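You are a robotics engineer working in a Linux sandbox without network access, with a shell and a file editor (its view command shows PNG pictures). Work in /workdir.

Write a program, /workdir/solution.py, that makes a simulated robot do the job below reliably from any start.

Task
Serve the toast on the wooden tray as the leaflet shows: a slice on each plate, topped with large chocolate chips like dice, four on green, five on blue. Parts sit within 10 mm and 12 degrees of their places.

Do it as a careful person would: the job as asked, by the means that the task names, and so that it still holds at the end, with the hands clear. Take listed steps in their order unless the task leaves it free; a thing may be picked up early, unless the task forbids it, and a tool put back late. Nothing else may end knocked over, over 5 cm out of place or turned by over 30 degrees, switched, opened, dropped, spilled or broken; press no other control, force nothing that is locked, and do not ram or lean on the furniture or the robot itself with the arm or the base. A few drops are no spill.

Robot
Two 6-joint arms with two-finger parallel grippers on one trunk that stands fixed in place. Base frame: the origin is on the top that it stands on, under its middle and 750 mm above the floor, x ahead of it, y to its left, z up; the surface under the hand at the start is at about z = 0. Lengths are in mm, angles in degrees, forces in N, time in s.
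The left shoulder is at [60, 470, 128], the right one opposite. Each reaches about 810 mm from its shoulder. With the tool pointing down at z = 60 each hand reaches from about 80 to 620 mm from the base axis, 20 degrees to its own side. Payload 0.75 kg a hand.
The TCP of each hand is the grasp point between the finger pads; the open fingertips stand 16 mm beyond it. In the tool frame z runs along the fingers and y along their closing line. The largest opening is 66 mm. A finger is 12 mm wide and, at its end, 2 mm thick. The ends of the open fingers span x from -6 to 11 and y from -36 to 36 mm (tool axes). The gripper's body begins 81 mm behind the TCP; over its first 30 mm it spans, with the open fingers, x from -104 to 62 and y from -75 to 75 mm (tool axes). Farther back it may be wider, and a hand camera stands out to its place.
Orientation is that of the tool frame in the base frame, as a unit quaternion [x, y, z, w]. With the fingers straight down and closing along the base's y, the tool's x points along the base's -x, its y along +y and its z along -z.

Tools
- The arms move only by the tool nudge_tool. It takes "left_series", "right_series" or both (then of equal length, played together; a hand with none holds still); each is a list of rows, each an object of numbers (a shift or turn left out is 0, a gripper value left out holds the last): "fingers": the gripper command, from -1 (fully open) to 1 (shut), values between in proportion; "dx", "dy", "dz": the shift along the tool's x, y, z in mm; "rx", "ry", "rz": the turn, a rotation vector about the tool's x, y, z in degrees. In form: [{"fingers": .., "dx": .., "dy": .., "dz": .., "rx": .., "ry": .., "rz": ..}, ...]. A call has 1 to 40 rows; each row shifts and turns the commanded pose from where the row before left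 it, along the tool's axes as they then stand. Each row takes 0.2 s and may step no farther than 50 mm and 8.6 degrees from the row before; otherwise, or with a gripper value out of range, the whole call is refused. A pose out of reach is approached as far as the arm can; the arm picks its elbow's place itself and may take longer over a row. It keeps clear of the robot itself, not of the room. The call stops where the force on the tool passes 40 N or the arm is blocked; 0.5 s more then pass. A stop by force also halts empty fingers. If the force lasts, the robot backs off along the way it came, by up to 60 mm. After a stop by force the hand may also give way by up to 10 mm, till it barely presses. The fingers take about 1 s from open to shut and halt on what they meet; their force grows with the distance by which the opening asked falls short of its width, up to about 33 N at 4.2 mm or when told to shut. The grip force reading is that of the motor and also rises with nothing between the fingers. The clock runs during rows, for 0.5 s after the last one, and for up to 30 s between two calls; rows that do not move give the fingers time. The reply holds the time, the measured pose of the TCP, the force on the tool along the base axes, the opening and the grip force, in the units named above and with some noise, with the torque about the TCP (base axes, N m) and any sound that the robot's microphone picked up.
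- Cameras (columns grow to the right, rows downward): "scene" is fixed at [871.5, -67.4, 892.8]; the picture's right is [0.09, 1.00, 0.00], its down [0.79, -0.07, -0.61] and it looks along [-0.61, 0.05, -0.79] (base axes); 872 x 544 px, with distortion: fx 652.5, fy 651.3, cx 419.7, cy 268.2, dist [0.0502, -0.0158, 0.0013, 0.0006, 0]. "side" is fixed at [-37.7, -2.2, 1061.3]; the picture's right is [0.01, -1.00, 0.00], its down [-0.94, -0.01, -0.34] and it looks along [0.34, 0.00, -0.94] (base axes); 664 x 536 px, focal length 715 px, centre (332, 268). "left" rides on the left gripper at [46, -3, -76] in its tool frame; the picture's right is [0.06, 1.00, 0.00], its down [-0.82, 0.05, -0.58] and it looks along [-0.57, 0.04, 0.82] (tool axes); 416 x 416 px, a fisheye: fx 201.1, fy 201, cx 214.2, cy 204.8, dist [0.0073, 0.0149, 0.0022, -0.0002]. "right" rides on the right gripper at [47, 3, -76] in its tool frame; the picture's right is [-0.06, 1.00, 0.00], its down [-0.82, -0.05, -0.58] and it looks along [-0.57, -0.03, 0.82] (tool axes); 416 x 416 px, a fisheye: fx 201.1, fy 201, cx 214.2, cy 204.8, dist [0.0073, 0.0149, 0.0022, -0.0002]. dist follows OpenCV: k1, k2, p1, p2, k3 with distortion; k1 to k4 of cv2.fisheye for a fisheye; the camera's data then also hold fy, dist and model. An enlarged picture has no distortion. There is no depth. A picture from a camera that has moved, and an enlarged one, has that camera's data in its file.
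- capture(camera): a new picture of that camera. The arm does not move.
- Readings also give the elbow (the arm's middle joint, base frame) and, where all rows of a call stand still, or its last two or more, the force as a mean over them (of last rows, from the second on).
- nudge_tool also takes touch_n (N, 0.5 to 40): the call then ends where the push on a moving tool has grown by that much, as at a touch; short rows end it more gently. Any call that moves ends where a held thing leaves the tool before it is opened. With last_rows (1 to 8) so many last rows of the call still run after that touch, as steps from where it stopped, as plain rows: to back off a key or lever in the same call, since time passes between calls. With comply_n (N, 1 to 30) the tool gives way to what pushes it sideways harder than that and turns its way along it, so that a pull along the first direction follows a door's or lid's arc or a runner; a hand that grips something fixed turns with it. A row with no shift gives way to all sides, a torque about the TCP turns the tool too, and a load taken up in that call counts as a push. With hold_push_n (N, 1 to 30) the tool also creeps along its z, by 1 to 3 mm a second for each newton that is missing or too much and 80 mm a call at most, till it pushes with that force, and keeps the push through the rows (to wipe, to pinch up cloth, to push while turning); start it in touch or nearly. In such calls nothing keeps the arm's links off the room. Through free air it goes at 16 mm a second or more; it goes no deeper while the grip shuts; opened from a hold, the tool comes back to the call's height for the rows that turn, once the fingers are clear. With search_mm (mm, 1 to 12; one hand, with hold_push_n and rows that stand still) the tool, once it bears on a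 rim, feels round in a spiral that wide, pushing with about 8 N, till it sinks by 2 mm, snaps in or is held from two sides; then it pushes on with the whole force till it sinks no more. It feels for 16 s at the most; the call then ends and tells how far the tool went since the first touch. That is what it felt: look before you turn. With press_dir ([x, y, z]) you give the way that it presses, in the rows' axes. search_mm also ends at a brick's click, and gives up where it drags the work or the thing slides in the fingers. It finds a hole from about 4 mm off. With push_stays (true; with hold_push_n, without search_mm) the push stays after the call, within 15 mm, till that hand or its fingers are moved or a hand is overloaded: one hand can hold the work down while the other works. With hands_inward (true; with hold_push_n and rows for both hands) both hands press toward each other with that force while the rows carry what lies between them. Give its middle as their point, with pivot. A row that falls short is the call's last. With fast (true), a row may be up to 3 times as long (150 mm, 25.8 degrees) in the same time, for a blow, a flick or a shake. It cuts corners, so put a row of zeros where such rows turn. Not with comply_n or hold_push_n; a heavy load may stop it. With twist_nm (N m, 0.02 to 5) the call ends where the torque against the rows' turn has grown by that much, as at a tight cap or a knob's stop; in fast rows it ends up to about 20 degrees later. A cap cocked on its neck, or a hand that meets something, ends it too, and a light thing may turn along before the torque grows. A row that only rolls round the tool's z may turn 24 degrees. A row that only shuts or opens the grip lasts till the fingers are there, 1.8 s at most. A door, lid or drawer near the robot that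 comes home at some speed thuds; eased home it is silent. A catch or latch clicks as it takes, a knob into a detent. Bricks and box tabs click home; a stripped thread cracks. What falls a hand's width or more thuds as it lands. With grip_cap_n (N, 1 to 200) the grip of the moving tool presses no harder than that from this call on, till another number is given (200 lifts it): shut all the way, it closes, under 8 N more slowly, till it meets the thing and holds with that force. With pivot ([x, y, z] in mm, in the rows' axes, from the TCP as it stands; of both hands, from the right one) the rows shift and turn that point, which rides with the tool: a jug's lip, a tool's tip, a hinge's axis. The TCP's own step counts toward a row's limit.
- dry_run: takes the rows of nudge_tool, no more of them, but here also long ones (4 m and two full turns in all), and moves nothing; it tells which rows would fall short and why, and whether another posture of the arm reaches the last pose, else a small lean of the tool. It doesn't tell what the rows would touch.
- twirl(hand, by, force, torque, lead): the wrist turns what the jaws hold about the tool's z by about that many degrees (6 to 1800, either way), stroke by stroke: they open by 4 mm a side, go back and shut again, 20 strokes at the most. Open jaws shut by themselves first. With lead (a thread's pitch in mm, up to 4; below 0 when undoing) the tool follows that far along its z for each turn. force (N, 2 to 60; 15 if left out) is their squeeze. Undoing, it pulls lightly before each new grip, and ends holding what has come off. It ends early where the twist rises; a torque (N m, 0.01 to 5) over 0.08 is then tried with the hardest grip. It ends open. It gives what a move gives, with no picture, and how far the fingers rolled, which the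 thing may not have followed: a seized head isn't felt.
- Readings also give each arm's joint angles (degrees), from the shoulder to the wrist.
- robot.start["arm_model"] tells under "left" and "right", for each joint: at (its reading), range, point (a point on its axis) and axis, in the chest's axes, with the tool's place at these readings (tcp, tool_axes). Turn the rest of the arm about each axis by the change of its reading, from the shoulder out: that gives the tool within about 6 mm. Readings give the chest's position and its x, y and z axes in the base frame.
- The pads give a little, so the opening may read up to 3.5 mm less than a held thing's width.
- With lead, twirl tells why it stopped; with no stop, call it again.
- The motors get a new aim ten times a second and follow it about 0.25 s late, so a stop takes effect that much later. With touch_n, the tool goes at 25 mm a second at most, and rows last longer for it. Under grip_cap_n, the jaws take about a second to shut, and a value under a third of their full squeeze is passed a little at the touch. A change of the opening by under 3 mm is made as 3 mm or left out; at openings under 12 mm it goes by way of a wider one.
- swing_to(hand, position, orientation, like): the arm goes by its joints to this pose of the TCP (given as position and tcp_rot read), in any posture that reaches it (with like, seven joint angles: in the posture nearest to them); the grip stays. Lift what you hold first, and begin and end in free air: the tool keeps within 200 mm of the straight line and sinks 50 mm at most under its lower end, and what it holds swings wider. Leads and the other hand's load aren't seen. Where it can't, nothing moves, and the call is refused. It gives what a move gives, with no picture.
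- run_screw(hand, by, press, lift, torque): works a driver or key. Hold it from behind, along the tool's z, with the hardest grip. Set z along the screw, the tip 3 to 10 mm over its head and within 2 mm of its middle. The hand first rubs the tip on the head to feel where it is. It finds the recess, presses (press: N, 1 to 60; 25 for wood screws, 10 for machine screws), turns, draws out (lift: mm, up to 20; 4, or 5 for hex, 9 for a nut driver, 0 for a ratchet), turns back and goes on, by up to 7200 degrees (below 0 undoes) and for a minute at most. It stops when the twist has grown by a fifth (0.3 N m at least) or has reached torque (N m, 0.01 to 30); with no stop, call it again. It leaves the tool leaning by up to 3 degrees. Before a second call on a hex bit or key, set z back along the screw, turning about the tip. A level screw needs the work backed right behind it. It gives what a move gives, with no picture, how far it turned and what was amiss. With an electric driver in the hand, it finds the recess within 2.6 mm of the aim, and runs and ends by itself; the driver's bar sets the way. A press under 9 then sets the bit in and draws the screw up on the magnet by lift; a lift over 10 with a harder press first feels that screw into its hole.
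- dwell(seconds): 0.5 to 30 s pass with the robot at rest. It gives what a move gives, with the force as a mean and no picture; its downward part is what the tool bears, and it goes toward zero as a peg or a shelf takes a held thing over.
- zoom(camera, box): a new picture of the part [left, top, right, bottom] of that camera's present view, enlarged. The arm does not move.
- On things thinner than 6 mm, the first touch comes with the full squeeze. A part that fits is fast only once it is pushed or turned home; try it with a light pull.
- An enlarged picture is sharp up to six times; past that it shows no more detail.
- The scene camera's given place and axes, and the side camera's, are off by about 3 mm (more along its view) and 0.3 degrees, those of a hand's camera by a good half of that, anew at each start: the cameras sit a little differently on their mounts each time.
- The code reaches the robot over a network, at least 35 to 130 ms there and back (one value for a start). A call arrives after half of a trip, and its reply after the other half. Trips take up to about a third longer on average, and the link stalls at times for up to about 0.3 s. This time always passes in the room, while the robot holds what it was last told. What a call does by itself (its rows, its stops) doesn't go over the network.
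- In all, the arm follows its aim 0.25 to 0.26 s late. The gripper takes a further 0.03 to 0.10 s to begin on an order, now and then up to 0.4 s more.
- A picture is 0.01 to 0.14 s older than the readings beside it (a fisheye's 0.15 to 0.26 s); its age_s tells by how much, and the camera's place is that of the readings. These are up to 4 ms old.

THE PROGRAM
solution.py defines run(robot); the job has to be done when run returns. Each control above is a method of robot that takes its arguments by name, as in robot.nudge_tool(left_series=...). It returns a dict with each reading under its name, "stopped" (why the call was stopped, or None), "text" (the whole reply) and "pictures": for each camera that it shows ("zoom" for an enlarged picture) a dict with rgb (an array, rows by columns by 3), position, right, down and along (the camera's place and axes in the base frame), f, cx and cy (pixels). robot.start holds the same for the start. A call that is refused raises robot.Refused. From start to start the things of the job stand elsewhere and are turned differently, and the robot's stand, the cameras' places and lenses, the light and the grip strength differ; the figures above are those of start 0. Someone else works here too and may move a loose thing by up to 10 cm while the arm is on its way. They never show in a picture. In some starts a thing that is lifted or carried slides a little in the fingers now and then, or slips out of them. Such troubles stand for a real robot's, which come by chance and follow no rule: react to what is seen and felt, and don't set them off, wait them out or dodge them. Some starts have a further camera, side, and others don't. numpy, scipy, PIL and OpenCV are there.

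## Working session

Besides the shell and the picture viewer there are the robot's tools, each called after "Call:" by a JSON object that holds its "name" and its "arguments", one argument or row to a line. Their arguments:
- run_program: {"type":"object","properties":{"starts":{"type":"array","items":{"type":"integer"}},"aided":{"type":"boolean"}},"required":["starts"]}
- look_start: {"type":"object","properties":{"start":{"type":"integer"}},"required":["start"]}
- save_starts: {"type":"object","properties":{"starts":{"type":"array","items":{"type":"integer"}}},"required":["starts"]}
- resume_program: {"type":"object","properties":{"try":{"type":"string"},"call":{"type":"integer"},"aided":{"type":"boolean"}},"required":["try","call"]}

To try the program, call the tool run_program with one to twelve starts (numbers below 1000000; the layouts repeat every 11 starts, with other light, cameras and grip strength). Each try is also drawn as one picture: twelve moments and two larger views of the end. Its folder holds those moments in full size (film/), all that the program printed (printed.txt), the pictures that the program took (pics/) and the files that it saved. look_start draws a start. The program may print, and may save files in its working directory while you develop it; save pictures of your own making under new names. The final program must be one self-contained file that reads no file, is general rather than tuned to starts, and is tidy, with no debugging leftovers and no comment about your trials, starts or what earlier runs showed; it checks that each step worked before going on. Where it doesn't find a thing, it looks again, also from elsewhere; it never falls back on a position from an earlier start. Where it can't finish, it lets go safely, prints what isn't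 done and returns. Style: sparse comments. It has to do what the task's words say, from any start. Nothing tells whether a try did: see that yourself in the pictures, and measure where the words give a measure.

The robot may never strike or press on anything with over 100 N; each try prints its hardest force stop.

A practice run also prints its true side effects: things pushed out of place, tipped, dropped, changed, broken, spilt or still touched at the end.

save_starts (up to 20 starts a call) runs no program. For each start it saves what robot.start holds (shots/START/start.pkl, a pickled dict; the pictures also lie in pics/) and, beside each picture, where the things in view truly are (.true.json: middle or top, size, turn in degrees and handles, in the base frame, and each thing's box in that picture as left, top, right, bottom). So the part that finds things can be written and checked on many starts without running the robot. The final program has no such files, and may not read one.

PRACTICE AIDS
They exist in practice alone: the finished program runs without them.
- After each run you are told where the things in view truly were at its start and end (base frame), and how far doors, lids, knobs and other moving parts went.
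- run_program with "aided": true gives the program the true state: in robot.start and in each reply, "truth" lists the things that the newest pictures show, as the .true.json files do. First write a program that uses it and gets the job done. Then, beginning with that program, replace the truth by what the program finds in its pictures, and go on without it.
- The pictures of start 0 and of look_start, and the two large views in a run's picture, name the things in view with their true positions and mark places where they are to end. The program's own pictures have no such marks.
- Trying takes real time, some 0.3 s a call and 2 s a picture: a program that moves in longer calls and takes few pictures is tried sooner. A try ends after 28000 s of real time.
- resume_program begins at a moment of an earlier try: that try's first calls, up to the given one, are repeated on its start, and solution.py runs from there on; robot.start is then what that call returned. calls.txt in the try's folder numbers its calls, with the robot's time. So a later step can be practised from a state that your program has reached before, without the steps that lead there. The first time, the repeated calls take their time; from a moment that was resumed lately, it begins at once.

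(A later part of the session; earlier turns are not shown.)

```bash
cd /workdir && cat src/50_scene.py src/60_room.py
```

```text
# What is where

class Scene:
    def __init__(self, robot):
        self.robot = robot
        self.belief = belief = Belief()
        self.left, self.right = self.arms = [Arm(robot, belief, s) for s in ('left', 'right')]
        self.fixed = [Camera(belief, name, camera_pose(picture), [2, 2, 4, .25, .25, .25])
                      for name, picture in robot.start['pictures'].items()
                      if name in ('scene', 'side')]
        self.tray = Tray(belief, 'tray')
        self.plates = {name: Plate(belief, name + ' plate') for name in PLATE_PLACES}
        self.dish = Dish(belief, 'dish')
        self.leaflet = Leaflet(belief, 'leaflet')
        self.rack = Rack(belief, 'rack')
        self.rack.slices = [Slice(belief, 'slice') for _ in SLICE_IN_RACK]
        for toast, pose in zip(self.rack.slices, SLICE_IN_RACK):
            toast.put(pose, np.zeros(6), self.rack)
        self.things = [self.tray, self.dish, *self.plates.values(), self.leaflet, self.rack,
                       *self.rack.slices]

    def other(self, arm):
        return self.left if arm is self.right else self.right

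    def present(self):
        return [t for t in self.things if t.known or t.parent is self.rack and self.rack.known]

    def view(self, camera):
        time.sleep(0.25)
        picture = self.robot.capture(camera=camera.name)['pictures'][camera.name]
        if camera.parent:
            camera.parent.adopt(camera_pose(picture) @ inv(camera.parent.mount))
        return View(camera, picture)

    def robot_mask(self, view, margin=3):
        into = inv(view.camera.at())
        bodies = []
        for arm in self.arms:
            if arm is view.camera.parent:
                fingers = finger_pair(arm.opening, (0, 88)) + [grid((-30, 30), (-75, 75), (-81, -70))]
                bodies += [apply(into @ arm.at(), body) for body in fingers]
            else:
                bodies += [apply(into @ T, grid(*zip(*box))) for T, box in arm.boxes()]
        return view.cover(bodies, margin)

    def usable(self, view, hidden_by):
        into = inv(view.camera.at())
        bodies = [apply(into @ t.at(), hull) for t in hidden_by for hull in t.shapes()]
        covered = view.cover(bodies, 4) | self.robot_mask(view)
        return np.float32((view.inside > covered) & (view.bright > 35))

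    def sight_fingers(self, view):
        """The fingertips tell how the camera sits on its mount."""
        arm = view.camera.parent
        tips = Thing(self.belief, 'fingertips')
        tips.hulls, tips.colour = finger_pair(arm.opening, (0, 60)), 'dark'
        tips.put(arm.at(), np.zeros(6), arm)
        into = inv(view.camera.at()) @ arm.at()
        roots = view.cover([apply(into, f) for f in finger_pair(arm.opening, (50, 88))], 10)
        self.measure(view, tips, np.float32(view.inside > roots))

    def measure(self, view, thing, usable=None):
        """Fit a thing's outline: True if it is borne out, False if not, None if out of sight."""
        belief, camera = self.belief, view.camera
        states = camera.states() | thing.states()

        def miss(x):
            return untwist(inv(pose) @ inv(camera.at(x)) @ thing.at(x))

        pose = inv(camera.at()) @ thing.at()
        spread = belief.spread(miss, states)[1] + np.diag(np.square([2, 2, 2, .7, .7, .7]))
        if usable is None:
            usable = self.usable(view, [t for t in self.things if t.known and t is not thing
                                        and (t.held(), t.rank) >= (thing.held(), thing.rank)])
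        pose, information, support, count = fit_outline(view, thing, pose, spread, usable)
        if count < 25:
            return None
        if support < 0.55:
            return False if support < 0.35 else None
        if belief.surprise(miss, states, information) > 30:
            belief.loosen(thing.index, 10 * (np.ones(6) if thing.held() else RESTING))
        belief.fuse(miss, states, information)
        if isinstance(thing, Plate):
            pixels = view.pixels(apply(pose, thing.marks[::10]))[None]
            hues = sample(view.green + view.warm, pixels)[sample(usable, pixels) > 0.99]
            thing.hues += hues.tolist()
        return True

    def find(self, thing, views, within=None):
        """Search the views for a thing, anywhere or near where it was."""
        low, high = np.array([-100, -560]), np.array([680, 560])
        if within:
            low, high = thing.at()[:2, 3] - within, thing.at()[:2, 3] + within
        if thing is self.leaflet:
            views = [v for v in views if v.camera.at()[0, 3] < self.tray.at()[0, 3] + 100]
        others = [t for t in self.things if t.known and t is not thing]
        pose, score = search(thing, views, [self.usable(v, others) for v in views], low, high)
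        if thing is self.leaflet:
            thing.put(pose, LEVEL)
            thing.known = score > 0.5
            return thing.known
        if score < 0.4:
            return False
        thing.put(pose, LEVEL + 10 * RESTING * ([1] * 5 + [not thing.symmetric]))
        thing.known = any([self.measure(view, thing) for view in views])
        return thing.known

    def look(self, camera):
        view = self.view(camera)
        seen = {t: self.measure(view, t) for t in self.things if t.known and t is not self.leaflet}
        return view, seen


# Ways through the room

GROUND, KEEP_OUT = 'ground', 'keep out'
FIXTURES = [(GROUND, solid(move(z=-500), (2000, 2000, 500))),
            ('stand', solid(move(z=50), (50, 50, 50), 50)),
            ('stand', solid(move(-20, 0, 500), (50, 32, 500), 30))]
FIXTURES += [(kind, solid(move(60, y, z), (r, r, z), r)) for y in (-470, 470) for kind, r, z in
             (('shoulder', 100, 10), ('shoulder', 75, 85), (KEEP_OUT, 130, 12), (KEEP_OUT, 100, 90))]
FIXTURES += [('wall', solid(move(y=y), (2000, 100, 2000))) for y in (-705, 780)]
SAFE_GAP = 8.0


class Room:
    """The room as an arm meets it. Its fingers and its load may touch what is named."""

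    def __init__(self, scene, arm, opening, touching=(), without=(), load=None):
        self.arm = arm
        items = list(FIXTURES)
        for thing in scene.present():
            if thing.parent is not arm and thing not in without:
                items += [(thing, (thing.at() @ T, half, r)) for T, half, r in thing.solids]
        if scene.tray.known:
            items.append((GROUND, solid(scene.tray.at(), (170, 90, TRAY_FLOOR))))
        for T, (low, high) in scene.other(arm).boxes():
            items.append(('arm', solid(T @ move(*np.add(low, high) / 2),
                                       np.subtract(high, low) / 2 + 20)))
        self.into = np.array([inv(s[0]) for _, s in items])
        self.radius = np.array([[s[2]] for _, s in items])
        self.core = np.array([s[1] for _, s in items]) - self.radius * [1, 1, 0]
        if load is None and arm.load is not None:
            load = arm.load.corners(inv(arm.at()) @ arm.load.at())
        load = np.zeros((0, 3)) if load is None else load
        fingers = np.vstack(finger_pair(opening, (0, 7, 14, 21, 28, 36, 45, 60, 75)))
        self.points = np.vstack([load, fingers, HAND_POINTS])
        self.allowance = np.zeros((len(items), len(self.points) + sum(map(len, LINK_POINTS))))
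        self.allowance[:, len(load):len(load) + len(fingers)] = SAFE_GAP - 1
        self.allowance[[owner in touching for owner, _ in items], :len(load) + len(fingers)] = 1e3
        self.allowance[[owner == KEEP_OUT for owner, _ in items], :len(load)] = 1e3

    def distances(self, points):
        local = points @ self.into[:, :3, :3].transpose(0, 2, 1) + self.into[:, None, :3, 3]
        x, y, z = (abs(local) - self.core[:, None]).transpose(2, 0, 1)

        def corner(a, b):
            return np.hypot(np.maximum(a, 0), np.maximum(b, 0)) + np.minimum(np.maximum(a, b), 0)

        return corner(corner(x, y) - self.radius, z)

    def clearance(self, q):
        upper, fore, tool = self.arm.links(q)
        points = np.vstack([apply(tool, self.points), apply(upper, LINK_POINTS[0]),
                            apply(fore, LINK_POINTS[1])])
        return (self.distances(points) + self.allowance).min()

    def ease(self, *poses):
        """From 0 where a pose cannot be taken to 1 where hand and joints have room to spare."""
        angles = [self.arm.joints(pose) for pose in poses]
        bend = min(map(joint_room, angles))
        if bend <= 0:
            return 0.0
        gap = max(0, min(map(self.clearance, angles)) - SAFE_GAP)
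        return (1 - math.exp(-bend / 10)) * (1 - math.exp(-gap / 8))

    def sweep(self, start, end, step):
        """About the shoulder, changing height, reach and lean evenly."""
        arm = self.arm
        a, b = (bearing((pose - arm.base)[:3, 3]) for pose in (start, end))
        first, last = (Rz(-c) @ inv(arm.base) @ pose for c, pose in ((a, start), (b, end)))
        shift, spin = last[:3, 3] - first[:3, 3], untwist(inv(first) @ last)[3:]
        arc = np.radians(b - a) * norm(first[:2, 3] + last[:2, 3]) / 2
        count = 1 + int(max(np.hypot(arc, norm(shift)), 5 * (norm(spin) + abs(b - a))) / step)
        return [arm.joints(arm.base @ Rz(a + t * (b - a)) @ move(*t * shift) @ first
                           @ twist(np.r_[0, 0, 0, t * spin])) for t in eased(count)]

    def unwind(self, start, end, step):
        a, b = self.arm.joints(start), self.arm.joints(end)
        count = 1 + int(norm((b - a) * [9, 7, 7, 5, 5, 5]) / step)
        return [a + t * (b - a) for t in eased(count)]

    def route(self, start, end, step):
        """The lowest clear way: up, across and down."""
        arm = self.arm
        ends = [arm.joints(start), arm.joints(end)]
        gaps = [min(SAFE_GAP, self.clearance(q) - 1) for q in ends]
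        bend = min(0, *map(joint_room, ends)) - 3
        best, most = None, -12
        for height, across in itertools.product((0, 70, 110, 160, 220, 280, 340),
                                                (self.sweep, self.unwind)):
            a, b = (move(z=max(0, height - pose[2, 3])) @ pose for pose in (start, end))
            legs = [arm.line(start, a, step), across(a, b, step), arm.line(b, end, step)]
            path = sum(legs, [])
            jump = abs(np.diff(ends[:1] + path, axis=0)).max()
            if min(map(joint_room, path)) < bend or jump > 25:
                continue
            spare = min(gain * (self.clearance(q) - gap) for leg, gap, gain in
                        zip(legs, (gaps[0], 20, gaps[1]), (3, 1, 3)) for q in leg)
            if spare >= 0:
                return path
            if spare > most:
                best, most = path, spare
        return best


def joint_room(q):
    return min((q - JOINT_LOW).min(), (JOINT_HIGH - q).min())
```

```bash
cd /workdir && cat src/65_grips.py src/70_job.py
```

```text
# Grips: tool poses in the frame of what is gripped

def aimed(position, heading, lean=0.0, roll=0.0):
    """A tool pose that points down, leaning toward a heading."""
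    return move(*position) @ Rz(heading) @ Ry(180 - lean) @ Rz(roll)


def up(pose, height):
    return move(z=height) @ pose


def back(pose, distance):
    return pose @ move(z=-distance)


def about(point, spin):
    return move(*point) @ twist(np.r_[0, 0, 0, spin]) @ move(*-point)


def rim_grip(heading, roll):
    """One finger under a plate's rim and one on it."""
    rim = aimed((-PLATE_RADIUS, 0, PLATE_RIM), 0, 45)
    return Rz(heading) @ rim @ move(-2.5, 0, 14) @ Rz(roll) @ move(*-TIP)


def face_grip(side, roll):
    """A finger on each face of a slice, coming from its round end (side 0) or from beside it."""
    way = move(y=15) @ Rz(-side)
    inside = [r for r in range(60) if within_slice(apply(way, [0, r, 0]))]
    return way @ move(y=max(inside) - 22) @ Rx(90) @ Rz(roll) @ move(*-TIP)


def held_edge(grip):
    """The direction in a slice's frame of the edge that a grip comes over."""
    edges = np.array([(1.0, 0, 0), (-1, 0, 0), (0, 1, 0), (0, -1, 0)])
    return edges[np.argmin(edges @ grip[:3, 2])]


def laying(grip, slope):
    """Tool poses that lay a slice down at the origin.

    It is stood on its far edge; then the lower finger lets the near edge down and slips out.
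    """
    near = held_edge(grip)
    axis, reach = np.cross(near, [0, 0, 1]), SLICE_OUTLINE @ near[:2]
    stood = about(near * reach.min() - [0, 0, SLICE_THICKNESS / 2], slope * axis) @ grip
    lower = TIP - [0, np.sign(grip[2, 1]) * FULLY_OPEN / 2, 0]
    opened = stood @ move(y=np.sign(grip[2, 1]) * (FULLY_OPEN - SLICE_THICKNESS - 10) / 2)
    steep = about(np.zeros(3), (48 - slope) * axis) @ opened
    tip = apply(opened, lower)
    exit_point = axis * (tip @ axis) + near * (reach.max() - 2) - [0, 0, 1]
    lowered = move(*exit_point - apply(steep, lower)) @ steep
    return [stood, opened, lowered, move(*30 * near + [0, 0, 22]) @ lowered]


# The job

# For the left hand; the right one mirrors them.
REST = ((300, 440, 300), 0, 0)
LOOKOUTS = [((240, 250, 330), -70, 0), ((200, 200, 330), -25, 32), ((330, 360, 330), -20, 0),
            ((90, 230, 330), -85, 0), ((350, 200, 300), -45, 15)]


class Job(Scene):
    def go(self, arm, pose, opening=None, touching=()):
        arm.sync()
        room = Room(self, arm, max(arm.opening, opening or 0), touching)
        path = room.route(arm.at(), pose, 16 if arm.load else 26)
        if path is None:
            raise Trouble(f'the {arm.side} arm has no clear way')
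        arm.follow(path, opening)

    def station(self, arm, spot):
        (x, y, z), heading, lean = spot
        pose = aimed((x, y * arm.sign, z), heading * arm.sign, lean)
        if norm(untwist(inv(pose) @ arm.at())) > 25:
            self.go(arm, pose, FULLY_OPEN)

    def survey(self):
        wanted = [self.tray, self.dish, *self.plates.values(), self.leaflet, self.rack]
        for arm in self.arms:
            self.sight_fingers(self.view(arm.camera))
        for count, spot in enumerate(LOOKOUTS):
            for arm in sorted(self.arms, key=lambda arm: abs(arm.at()[1, 3])):
                self.station(arm, spot)
            views = [self.look(camera)[0] for camera in self.fixed + [a.camera for a in self.arms]]
            for thing in wanted:
                if not thing.known and (count or thing.rank < Rack.rank):
                    self.find(thing, views)
            if all(thing.known for thing in wanted):
                break
        missing = [t.name for t in wanted if not t.known and t is not self.leaflet]
        if missing:
            raise Trouble('not found: ' + ', '.join(missing))
        blue, green = sorted(self.plates.values(), key=lambda plate: np.median(plate.hues))
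        self.plates = {'green': green, 'blue': blue}
        for name, plate in self.plates.items():
            plate.name = name + ' plate'

    def see(self, arm, *things):
        """Look with a hand's camera; the things have to be where they are believed to be."""
        view, seen = self.look(arm.camera)
        for thing in things:
            if not seen.get(thing):
                raise Trouble(f'the {thing.name} is not where it was')
        return view

    def transfer(self, arm, thing, picks, places):
        """The best pick and place of the same grip that a clear way joins.

        Each is given as (grip's name, ease, tool pose in free air, details).
        """
        def merit(pair):
            way = arm.joints(pair[0][2]) - arm.joints(pair[1][2])
            return pair[0][1] * pair[1][1] * math.exp(-norm(way) / 600)

        pairs = [(a, b) for a in picks if a[1] for b in places if b[1] and a[0] == b[0]]
        for pick, place in sorted(pairs, key=merit, reverse=True)[:12]:
            room = Room(self, arm, 15, without=[thing], load=thing.corners(inv(pick[3])))
            if room.route(pick[2], place[2], 35):
                return merit((pick, place)), pick[3], place[3]
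        return 0.0, None, None

    # Plates

    def plate_place(self, name):
        return self.tray.at() @ Rz(self.end) @ move(PLATE_PLACES[name], 0, TRAY_FLOOR)

    def rim_choices(self, arm, plate, pose, grips):
        room = Room(self, arm, 17, touching=(GROUND, plate), without=[plate])
        for name, grip in grips:
            tool = pose @ grip
            ease = room.ease(tool, back(tool, 15), up(tool, 55), up(back(tool, 45), 40))
            yield name, ease, up(tool, 55), grip

    def plan_plate(self, name):
        plate = self.plates[name]
        arm = self.left if plate.at()[1, 3] > 0 else self.right
        grips = [(roll, rim_grip(h, roll)) for roll in (90, -90) for h in range(0, 360, 10)]
        picks, places = (list(self.rim_choices(arm, plate, pose, grips))
                         for pose in (plate.at(), self.plate_place(name)))
        return *self.transfer(arm, plate, picks, places), arm

    def set_plate(self, name):
        plate = self.plates[name]
        merit, grip, release, arm = self.plan_plate(name)
        if not merit:
            raise Trouble(f'the {plate.name} cannot be reached')
        self.station(self.other(arm), REST)
        self.go(arm, up(back(plate.at() @ grip, 45), 40), 17)
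        self.see(arm, plate)
        arm.arrive(back(plate.at() @ grip, 22), 1.5)
        self.see(arm, plate)
        arm.slide(back(plate.at() @ grip, 17))
        arm.arrive(plate.at() @ grip, 3)
        arm.fingers(0, 200)
        pinch = apply(arm.at(), TIP - [0, 0, 7])
        droop = about(pinch, 11 * unit(np.cross([0, 0, 1], arm.at()[:3, 2])))
        plate.put(droop @ plate.at(), [3, 3, 6, 4, 4, 0], arm)
        arm.load = plate
        arm.slide(up(arm.at(), 55), 8)
        self.see(arm, plate)
        self.go(arm, up(self.plate_place(name) @ release, 55))
        for height in (24, 2):
            self.belief.loosen(plate.index, [4, 4, 4, 3, 3, 0])
            self.see(arm, plate)
            pinch = apply(arm.at(), TIP - [0, 0, 7])
            droop = tilt(plate.at()) * unit(np.cross(plate.at()[:3, 2], [0, 0, 1]))
            level = about(pinch, droop) @ plate.at()
            shift = (self.plate_place(name) - level)[:3, 3]
            arm.slide(up(move(*shift) @ arm.at(), height), 6)
        arm.fingers(17)
        arm.load = None
        plate.put(self.plate_place(name), [6, 6, 1, .5, .5, 0], self.tray)
        arm.slide(back(arm.at(), 40), 8)
        arm.slide(up(arm.at(), 50))
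        self.see(arm, plate)

    # Slices

    def slice_place(self, name):
        place = self.plate_place(name)
        return move(*(self.plates[name].at() - place)[:2, 3] * 0.7, SLICE_ON_PLATE) @ place

    def plan_slice(self, name, toast, without=()):
        arm, goal = self.left, self.slice_place(name)
        narrow, wide = (Room(self, arm, opening, (GROUND, self.plates[name]), [toast, *without])
                        for opening in (30, FULLY_OPEN))
        picks, places = [], []
        for side, roll in itertools.product(range(-90, 91, 15), (0, 180)):
            grip = face_grip(side, roll)
            tool = toast.at() @ grip
            ease = narrow.ease(tool, back(tool, 70), up(tool, 60))
            ease *= math.cos(math.radians(wrap(4 * side) / 4)) ** 3
            picks.append(((side, roll), ease, up(tool, 60), grip))
            for face, slope in itertools.product((0, 180), (30, 37, 44) if ease else ()):
                poses = [goal @ pose for pose in laying(Ry(face) @ grip, slope)]
                ease = min(narrow.ease(poses[0], up(poses[0], 40)), wide.ease(*poses[1:]))
                places.append(((side, roll), ease * (1.3 - slope / 100), up(poses[0], 40),
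                               (face, slope)))
        return self.transfer(arm, toast, picks, places)

    def lay_slice(self, name, toast):
        arm, plate = self.left, self.plates[name]
        self.station(self.other(arm), REST)
        merit, grip, details = self.plan_slice(name, toast)
        if not merit:
            raise Trouble(f'no way to lay a slice on the {plate.name}')
        face, slope = details
        self.go(arm, back(toast.at() @ grip, 70), 30)
        self.see(arm, self.rack)
        arm.arrive(back(toast.at() @ grip, 32), 2)
        self.see(arm, self.rack)
        arm.arrive(toast.at() @ grip, 1)
        arm.fingers(0, 5)
        toast.put(toast.at() @ Ry(face), [2, 2, 1, 2, 2, 2], arm)
        toast.known, arm.load = True, toast
        arm.slide(up(arm.at(), 60), 8)
        self.look(arm.camera)

        def poses():
            return [self.slice_place(name) @ pose
                    for pose in laying(inv(toast.at()) @ arm.at(), slope)]

        self.go(arm, up(poses()[0], 40))
        self.belief.loosen(toast.index, [4, 4, 1, 1, 1, 4])
        for camera in [arm.camera] + self.fixed:
            self.look(camera)
        stood, opened, lowered, clear = poses()
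        arm.arrive(up(stood, 3), 2)
        arm.load = None
        toast.put(self.slice_place(name), [8, 8, 3, 3, 3, 8], self.tray)
        arm.fingers(22)
        arm.slide(opened, 8, FULLY_OPEN)
        arm.slide(lowered, 6)
        arm.slide(clear, 6)
        arm.slide(up(clear, 70))
        self.see(arm, toast)


def run(robot):
    job = Job(robot)
    job.survey()
    for arm in job.arms:
        job.station(arm, REST)
    job.end = 0 if job.tray.at()[:2, 1] @ [1, 1] > 0 else 180
    for name in PLATE_PLACES:
        job.set_plate(name)
    for name, toast in zip(PLATE_PLACES, job.rack.slices):
        job.lay_slice(name, toast)
```

```bash
cd /workdir && cat dev/hooks.py dev/talk.py dev/load.py dev/replay.py dev/calls.py dev/ed.py dev/t1.py; nproc; free -g
```

```text
# ---- development hooks
import faulthandler, pickle, traceback
np.set_printoptions(precision=1, suppress=True, linewidth=220)
_plain_run = run
class _Recorder:
    def __init__(s, robot):
        s.robot, s.start, s.Refused, s.log, s.truth, s.t, s.n = robot, robot.start, robot.Refused, [], robot.start.get('truth'), 0, 0
    def __getattr__(s, name):
        def call(**kw):
            if len(s.log) > 2500: raise RuntimeError('too many calls')
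            try: r = getattr(s.robot, name)(**kw)
            except s.robot.Refused as e:
                print('REFUSED', name, e); s.log.append((name, kw, e.args)); raise
            d = {k: v for k, v in r.items() if k != 'pictures'}
            d['pictures'] = {c: {k: v for k, v in p.items() if k != 'rgb'} for c, p in (r.get('pictures') or {}).items()}
            s.log.append((name, kw, d)); s.t = r.get('time_s', s.t)
            if d['pictures']: s.truth = r.get('truth'); s.n += 1
            else: s.last = r
            if r.get('stopped'): print('STOPPED', len(s.log), r['stopped'])
            for line in r['text'].split('\n'):
                if 'sound' in line.lower() or 'heard' in line.lower(): print('SOUND', len(s.log), line)
            return r
        return call
def true_of(robot, key, near):
    c = [t for t in (robot.truth or []) if key in t['name']]
    return min(c, key=lambda t: norm(np.array(t['centre']) - near)) if c else None
def tell(scene, thing, note=''):
    T = thing.at(); c = apply(T, (thing.hulls[0].min(0) + thing.hulls[0].max(0)) / 2); t = true_of(scene.robot, {'rack': 'stand'}.get(thing.name, thing.name), c)
    s = f'[{len(scene.robot.log)} p{scene.robot.n} {scene.robot.t:.0f}s] {note} {thing.name} {c} yaw {bearing(T[:, 0]):.0f} tilt {tilt(T):.0f}'
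    if t: s += f" | true {t['centre']} yaw {t['yaw']} tilt {t['tilt']} z {t['foot_top_z']}"
    print(s)
def run(robot):
    faulthandler.dump_traceback_later(2400, exit=True)
    rec = _Recorder(robot)
    try: _plain_run(rec)
    except Exception: traceback.print_exc(file=__import__('sys').stdout)
    finally:
        faulthandler.cancel_dump_traceback_later()
        print('calls', len(rec.log), 'pics', rec.n, 'time', rec.t)
        if 'JOB' not in globals():
            with open('log.pkl', 'wb') as f: pickle.dump(dict(start=robot.start, log=rec.log), f)


def _wrap(cls, name, before=None, after=None):
    f = getattr(cls, name)
    def g(s, *a, **k):
        if before: before(s, *a, **k)
        r = f(s, *a, **k)
        if after: after(s, r, *a, **k)
        return r
    setattr(cls, name, g)
def _looked(s, r, cam):
    bad = [t.name for t, v in r[1].items() if v is False]
    if bad: print(f'[{len(s.robot.log)} p{s.robot.n}] {cam.name} misses', bad)
    for t in s.rack.slices:
        if t.held(): tell(s, t, f'{cam.name} {r[1].get(t)} op {t.parent.opening}')
_wrap(Scene, 'look', after=_looked)
_wrap(Job, 'transfer', after=lambda s, r, arm, thing, *a: print('plan', thing.name, f'{r[0]:.2f}', r[0] and r[1][:3, 2], r[2] if isinstance(r[2], tuple) else ''))
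_wrap(Job, 'set_plate', after=lambda s, r, n: tell(s, s.plates[n], f'SET off {(s.plates[n].at() - s.plate_place(n))[:3, 3]}'))
_wrap(Job, 'lay_slice', after=lambda s, r, n, t: tell(s, t, f'LAID off {untwist(inv(s.slice_place(n)) @ t.at())}'))
import glob,pickle,json,sys,time
for _f in sorted(glob.glob('/workdir/src/*.py')): exec(compile(open(_f).read(),_f,'exec'))
np.set_printoptions(precision=1, suppress=True, linewidth=220)
time.sleep=lambda s:None
def truth(s):
    th={}
    for f in glob.glob(f'/workdir/shots/{s}/pics/*.true.json'):
        for t in json.load(open(f))['things']: th[(t['name'],tuple(t['centre']))]=t
    return list(th.values())
class Shot:
    Refused=Exception
    def __init__(s,n): s.start=pickle.load(open(f'/workdir/shots/{n}/start.pkl','rb'))
    def capture(s,camera): return s.start
def overlay(scene,view,k=1,mask=True):
    im=np.ascontiguousarray(view.lens['rgb']).copy()
    im=cv2.resize(im,None,fx=k,fy=k,interpolation=cv2.INTER_CUBIC)
    into=inv(view.camera.at())
    for t in scene.things:
        if t.known:
            for h in t.shapes():
                b=apply(into@t.at(),h)
                if unit(b)[:,2].max()>.1:
                    for u in view.pixels(silhouette(b,4)[0]):
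                        u=np.int32(np.round((u+.5)*k-.5))
                        if 0<=u[0]<im.shape[1] and 0<=u[1]<im.shape[0]: cv2.circle(im,tuple(map(int,u)),1 if k>1 else 0,(255,0,255),-1)
    if mask:
        m=cv2.resize(scene.robot_mask(view,0),None,fx=k,fy=k,interpolation=cv2.INTER_NEAREST)
        im[(m>0)&(cv2.erode(m,np.ones((3,3)))==0)]=(0,255,0)
    return im
def sheet(ims,cols,name='/workdir/pics/m.png',scale=1):
    h=max(i.shape[0] for i in ims); w=max(i.shape[1] for i in ims)
    S=np.zeros((h*((len(ims)+cols-1)//cols),w*cols,3),np.uint8)
    for n,i in enumerate(ims): S[n//cols*h:n//cols*h+i.shape[0],n%cols*w:n%cols*w+i.shape[1]]=i
    if scale!=1: S=cv2.resize(S,None,fx=scale,fy=scale,interpolation=cv2.INTER_AREA)
    cv2.imwrite(name,S[...,::-1])
"""python3 dev/replay.py RUN [x-file] : re-run the program on a run's recorded replies"""
exec(open('/workdir/dev/load.py').read())
class Replay:
    replay=True
    class Refused(Exception): pass
    def __init__(s,d):
        L=pickle.load(open(f'{d}/log.pkl','rb')); s.start=L['start']; s.log=L['log']; s.i=0
        s.files=sorted((f for f in glob.glob(f'{d}/pics/*.png') if '/000_' not in f),key=lambda f:int(f.split('/')[-1].split('_')[0])); k=0
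        for name,kw,r in s.log:
            if isinstance(r,dict) and r['pictures']: r['file']=s.files[k] if k<len(s.files) else None; k+=1; r['pic']=k
    def __getattr__(s,name):
        def call(**kw):
            pic=name in('capture','zoom')
            if pic:
                while s.i<len(s.log) and s.log[s.i][0] not in('capture','zoom'):
                    if isinstance(s.log[s.i][2],dict):
                        for a in JOB[0].arms: a.read(s.log[s.i][2])
                    s.i+=1
            if s.i>=len(s.log): raise SystemExit('log ends')
            n,k,r=s.log[s.i]
            if not pic and n in('capture','zoom'): return dict(s.lastmove,stopped=None)
            s.i+=1
            if isinstance(r,tuple): raise s.Refused(*r)
            if pic:
                if k['camera']!=kw['camera']: raise SystemExit(f'diverged at {s.i}')
                r=dict(r,pictures={c:dict(p,rgb=cv2.imread(r['file'])[...,::-1]) for c,p in r['pictures'].items()})
            else: s.lastmove=r
            return r
        return call
JOB=[]; IMS={}
_i=Scene.__init__
def _init(s,r): JOB.append(s); _i(s,r)
Scene.__init__=_init
_v=Scene.view; _last=[]
def flush(s):
    for n,v in _last:
        if not WANT or n in WANT: im=overlay(s,v); cv2.putText(im,str(n),(4,16),0,.55,(255,255,0),2); IMS[n]=im
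    _last.clear()
def _view(s,c):
    v=_v(s,c); _last.append((s.robot.n,v)); return v
Scene.view=_view
_s=Arm.send
def _send(a,*p,**k): flush(JOB[0]); return _s(a,*p,**k)
Arm.send=_send
def parse(a): return [n for p in a.split(',') for n in (range(int(p.split('-')[0]),int(p.split('-')[-1])+1))]
if __name__=='__main__':
    WANT=parse(sys.argv[2])
    for f in sys.argv[3:]+['/workdir/dev/hooks.py']: exec(compile(open(f).read(),f,'exec'))
    try: run(Replay('/workdir/runs/'+sys.argv[1]))
    except SystemExit as e: print(e)
    flush(JOB[0]); ims=[cv2.resize(i,(416,260),interpolation=cv2.INTER_AREA) if i.shape[1]>416 and any(j.shape[1]==416 for j in IMS.values()) and len(IMS)>4 else i for i in IMS.values()]
    if ims: sheet(ims,4 if max(i.shape[1] for i in ims)==416 else 2)
import pickle,sys
L=pickle.load(open(f'/workdir/runs/{sys.argv[1]}/log.pkl','rb'))['log']
a,b=map(int,sys.argv[2].split('-'))
for i in range(a,min(b,len(L))+1):
    n,k,r=L[i-1]
    if n in('capture','zoom') or not isinstance(r,dict): print(i,n,k.get('camera')); continue
    h=k.get('hand') or ('left' if 'left_series' in k else 'right'); rows=k.get(h+'_series',[])
    print(i,h,len(rows),[round(x['fingers'],2) for x in rows if 'fingers' in x],r['time_s'],r[h+'_position'],'F',r[h+'_wrist_force'],'op',r[h+'_opening'],r[h+'_gripper_force'],[round(q) for q in r[h+'_joint angles']],r['stopped'] or '')
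    if len(sys.argv)>3: print('   ',r['text'][-300:])
def sub(f,a,b):
    f=[g for g in __import__('glob').glob('/workdir/src/*.py') if f in g][0] if '/' not in f else f
    s=open(f).read(); assert s.count(a)==1,(f,s.count(a),a); open(f,'w').write(s.replace(a,b))
exec(open('/workdir/dev/load.py').read())
ims=[]
for s in map(int,sys.argv[1:]):
    t0=time.time(); sc=Scene(Shot(s)); views=[sc.view(c) for c in sc.fixed+[a.camera for a in sc.arms]]
    [sc.sight_fingers(v) for v in views if v.camera.parent]
    tr=truth(s); out=[]
    for th,key in ((sc.tray,'tray'),(sc.dish,'dish'),(sc.plates['green'],'plate'),(sc.plates['blue'],'plate'),(sc.leaflet,'leaflet'),(sc.rack,'stand')):
        ok=sc.find(th,views if key!='leaflet' else [v for v in views if v.camera.at()[0,3]<450]); T=th.at()
        c=[t for t in tr if key in t['name'] or key=='stand' and t['name'].startswith('wooden') and 'tray' not in t['name']]
        if not c: out.append(f'{key}:{int(ok)} ?{T[:2,3]}'); continue
        t=min(c,key=lambda t:norm(T[:2,3]-t['centre'][:2]))
        dy=(bearing(T[:,0])-t['yaw']+45)%90-45
        out.append(f"{key}:{int(ok)}{T[:2,3]-t['centre'][:2]}"+('' if th.symmetric else f'{dy:.1f}'))
    print(s,' '.join(out),f'{time.time()-t0:.1f}s')
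    ims+=[overlay(sc,v) for v in views if v.camera.parent]
sheet(ims[:12],4)
2
               total        used        free      shared  buff/cache   available
Mem:               3           0           3           0           0           3
Swap:              0           0           0
```

```bash
cd /workdir && ls runs/013_start1 runs/013_start1/film; cat runs/013_start1/printed.txt | tail -50; python3 dev/calls.py 013_start1 60-120 2>&1 | tail -50
```

```text
runs/013_start1:
calls.txt
film
film.png
log.pkl
pics
printed.txt
solution.py

runs/013_start1/film:
00_0s.png
01_11s.png
02_31s.png
03_45s.png
04_57s.png
05_72s.png
06_92s.png
07_103s.png
08_114s.png
09_132s.png
10_150s.png
11_165s.png
plan green plate 0.34 [ 0.5  0.5 -0.7] 
[40 p16 82s] SET off [ 4.  -0.3  0.8] green plate [290.5  92.1  14.2] yaw -96 tilt 1 | true [294.0, 92.0, 15.0] yaw -102.0 tilt 0 z [5.0, 24.0]
plan blue plate 0.41 [-0.7  0.2 -0.7] 
[61 p22 118s] SET off [ 2.6 -0.4  0.5] blue plate [270.8 -68.8  14.1] yaw -96 tilt 0 | true [275.0, -70.0, 15.0] yaw -44.0 tilt 0 z [5.0, 24.0]
plan slice 0.40 [-0.3 -1.   0. ] (180, 44)
[72 p25 140s] left None op 8.7 slice [346.7 328.2 126.1] yaw -94 tilt 89 | true [349.0, 327.0, 125.0] yaw -94.0 tilt 90 z [70.0, 180.0]
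[74 p26] left misses ['slice']
[74 p26 149s] left False op 8.7 slice [271.7  92.8  97. ] yaw -97 tilt 44 | true [275.0, 93.0, 98.0] yaw -96.0 tilt 45 z [55.0, 141.0]
[75 p27 149s] scene True op 8.7 slice [272.4  92.3  97.5] yaw -96 tilt 44 | true [275.0, 93.0, 98.0] yaw -96.0 tilt 45 z [55.0, 141.0]
[76 p28 149s] side None op 8.7 slice [272.6  92.4  97. ] yaw -96 tilt 44 | true [275.0, 93.0, 98.0] yaw -96.0 tilt 45 z [55.0, 141.0]
[84 p29] left misses ['slice']
Traceback (most recent call last):
  File "solution.py", line 1268, in run
    try: _plain_run(rec)
         ~~~~~~~~~~^^^^^
  File "solution.py", line 1212, in run
    job.lay_slice(name, toast)
    ~~~~~~~~~~~~~^^^^^^^^^^^^^
  File "solution.py", line 1219, in g
    r = f(s, *a, **k)
  File "solution.py", line 1200, in lay_slice
    self.see(arm, toast)
    ~~~~~~~~^^^^^^^^^^^^
  File "solution.py", line 1067, in see
    raise Trouble(f'the {thing.name} is not where it was')
<run_path>.Trouble: the slice is not where it was
calls 84 pics 29 time 164.8
60 right 7 [] 118.5 [341.7, -142.0, 95.3] F [-0.9, 0.1, -2.0] op 17.5 0.1 [32, 23, 0, 93, 41, 78, -23] 
61 capture right
62 right 20 [-1.0] 123.6 [306.1, -441.4, 297.4] F [0.1, 0.3, -2.2] op 65.4 0.0 [9, -20, 0, 98, -3, 102, 10] 
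63 left 25 [0.09] 129.5 [353.0, 359.1, 185.9] F [0.8, 1.3, 1.3] op 29.6 0.0 [10, -11, 0, 112, 17, 76, 94] 
64 capture left
65 left 5 [] 131.6 [354.2, 350.8, 151.9] F [0.0, 0.0, 1.9] op 29.6 0.0 [12, -9, 0, 116, 18, 69, 94] 
66 left 2 [] 132.5 [352.5, 347.4, 145.8] F [-0.2, -0.5, 1.7] op 29.6 0.1 [13, -8, 0, 117, 18, 68, 94] 
67 capture left
68 left 4 [] 134.3 [352.5, 341.1, 121.6] F [1.5, -0.6, 1.0] op 29.6 0.2 [14, -6, 0, 120, 18, 63, 94] 
69 left 2 [] 135.3 [351.6, 339.6, 115.1] F [0.2, -1.2, 0.5] op 29.6 0.1 [14, -6, 0, 121, 18, 62, 93] 
70 left 2 [1.0] 137.4 [351.2, 338.6, 114.3] F [0.9, -0.3, 1.9] op 9.5 24.2 [14, -6, 0, 121, 18, 62, 94] 
71 left 11 [] 140.2 [350.1, 336.8, 172.8] F [0.1, -0.1, -2.7] op 8.7 5.8 [14, -9, 0, 113, 17, 74, 97] 
72 capture left
73 left 40 [] 149.4 [308.0, 97.8, 131.8] F [0.6, 0.4, 1.9] op 8.7 5.4 [40, 34, 0, 70, 40, 102, 130] 
74 capture left
75 capture scene
76 capture side
77 left 5 [] 152.6 [308.6, 98.3, 100.7] F [1.8, 1.0, 0.7] op 8.7 6.2 [40, 37, 0, 72, 40, 99, 127] 
78 left 2 [] 153.5 [309.3, 98.2, 94.5] F [0.6, 0.5, 1.1] op 8.7 7.0 [40, 37, 0, 73, 39, 99, 127] 
79 left 2 [0.33] 154.7 [308.4, 98.6, 93.4] F [-1.3, 0.8, 0.2] op 21.7 0.0 [40, 37, 0, 73, 39, 99, 127] 
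80 left 5 [-1.0] 156.3 [294.5, 100.8, 105.2] F [4.3, -2.6, -0.7] op 66.1 0.1 [41, 34, 0, 76, 39, 98, 127] 
81 left 16 [] 160.1 [335.4, 96.0, 54.4] F [-4.0, 3.6, 0.5] op 65.7 0.0 [39, 43, 0, 69, 36, 95, 123] 
82 left 9 [] 162.4 [361.9, 93.2, 76.6] F [-4.1, 4.4, 0.0] op 66.1 0.1 [38, 46, 0, 58, 36, 102, 127] 
83 left 9 [] 164.8 [364.2, 93.8, 146.6] F [0.3, -0.7, -2.3] op 66.1 0.1 [37, 44, 0, 49, 38, 111, 133] 
84 capture left
```

```bash
cd /workdir && python3 dev/replay.py 013_start1 23-29 dev/talk.py 2>&1 | tail -5
```

```text
    ~~~~~~~~^^^^^^^^^^^^
  File "/workdir/src/70_job.py", line 52, in see
    raise Trouble(f'the {thing.name} is not where it was')
Trouble: the slice is not where it was
calls 84 pics 29 time 164.8
```

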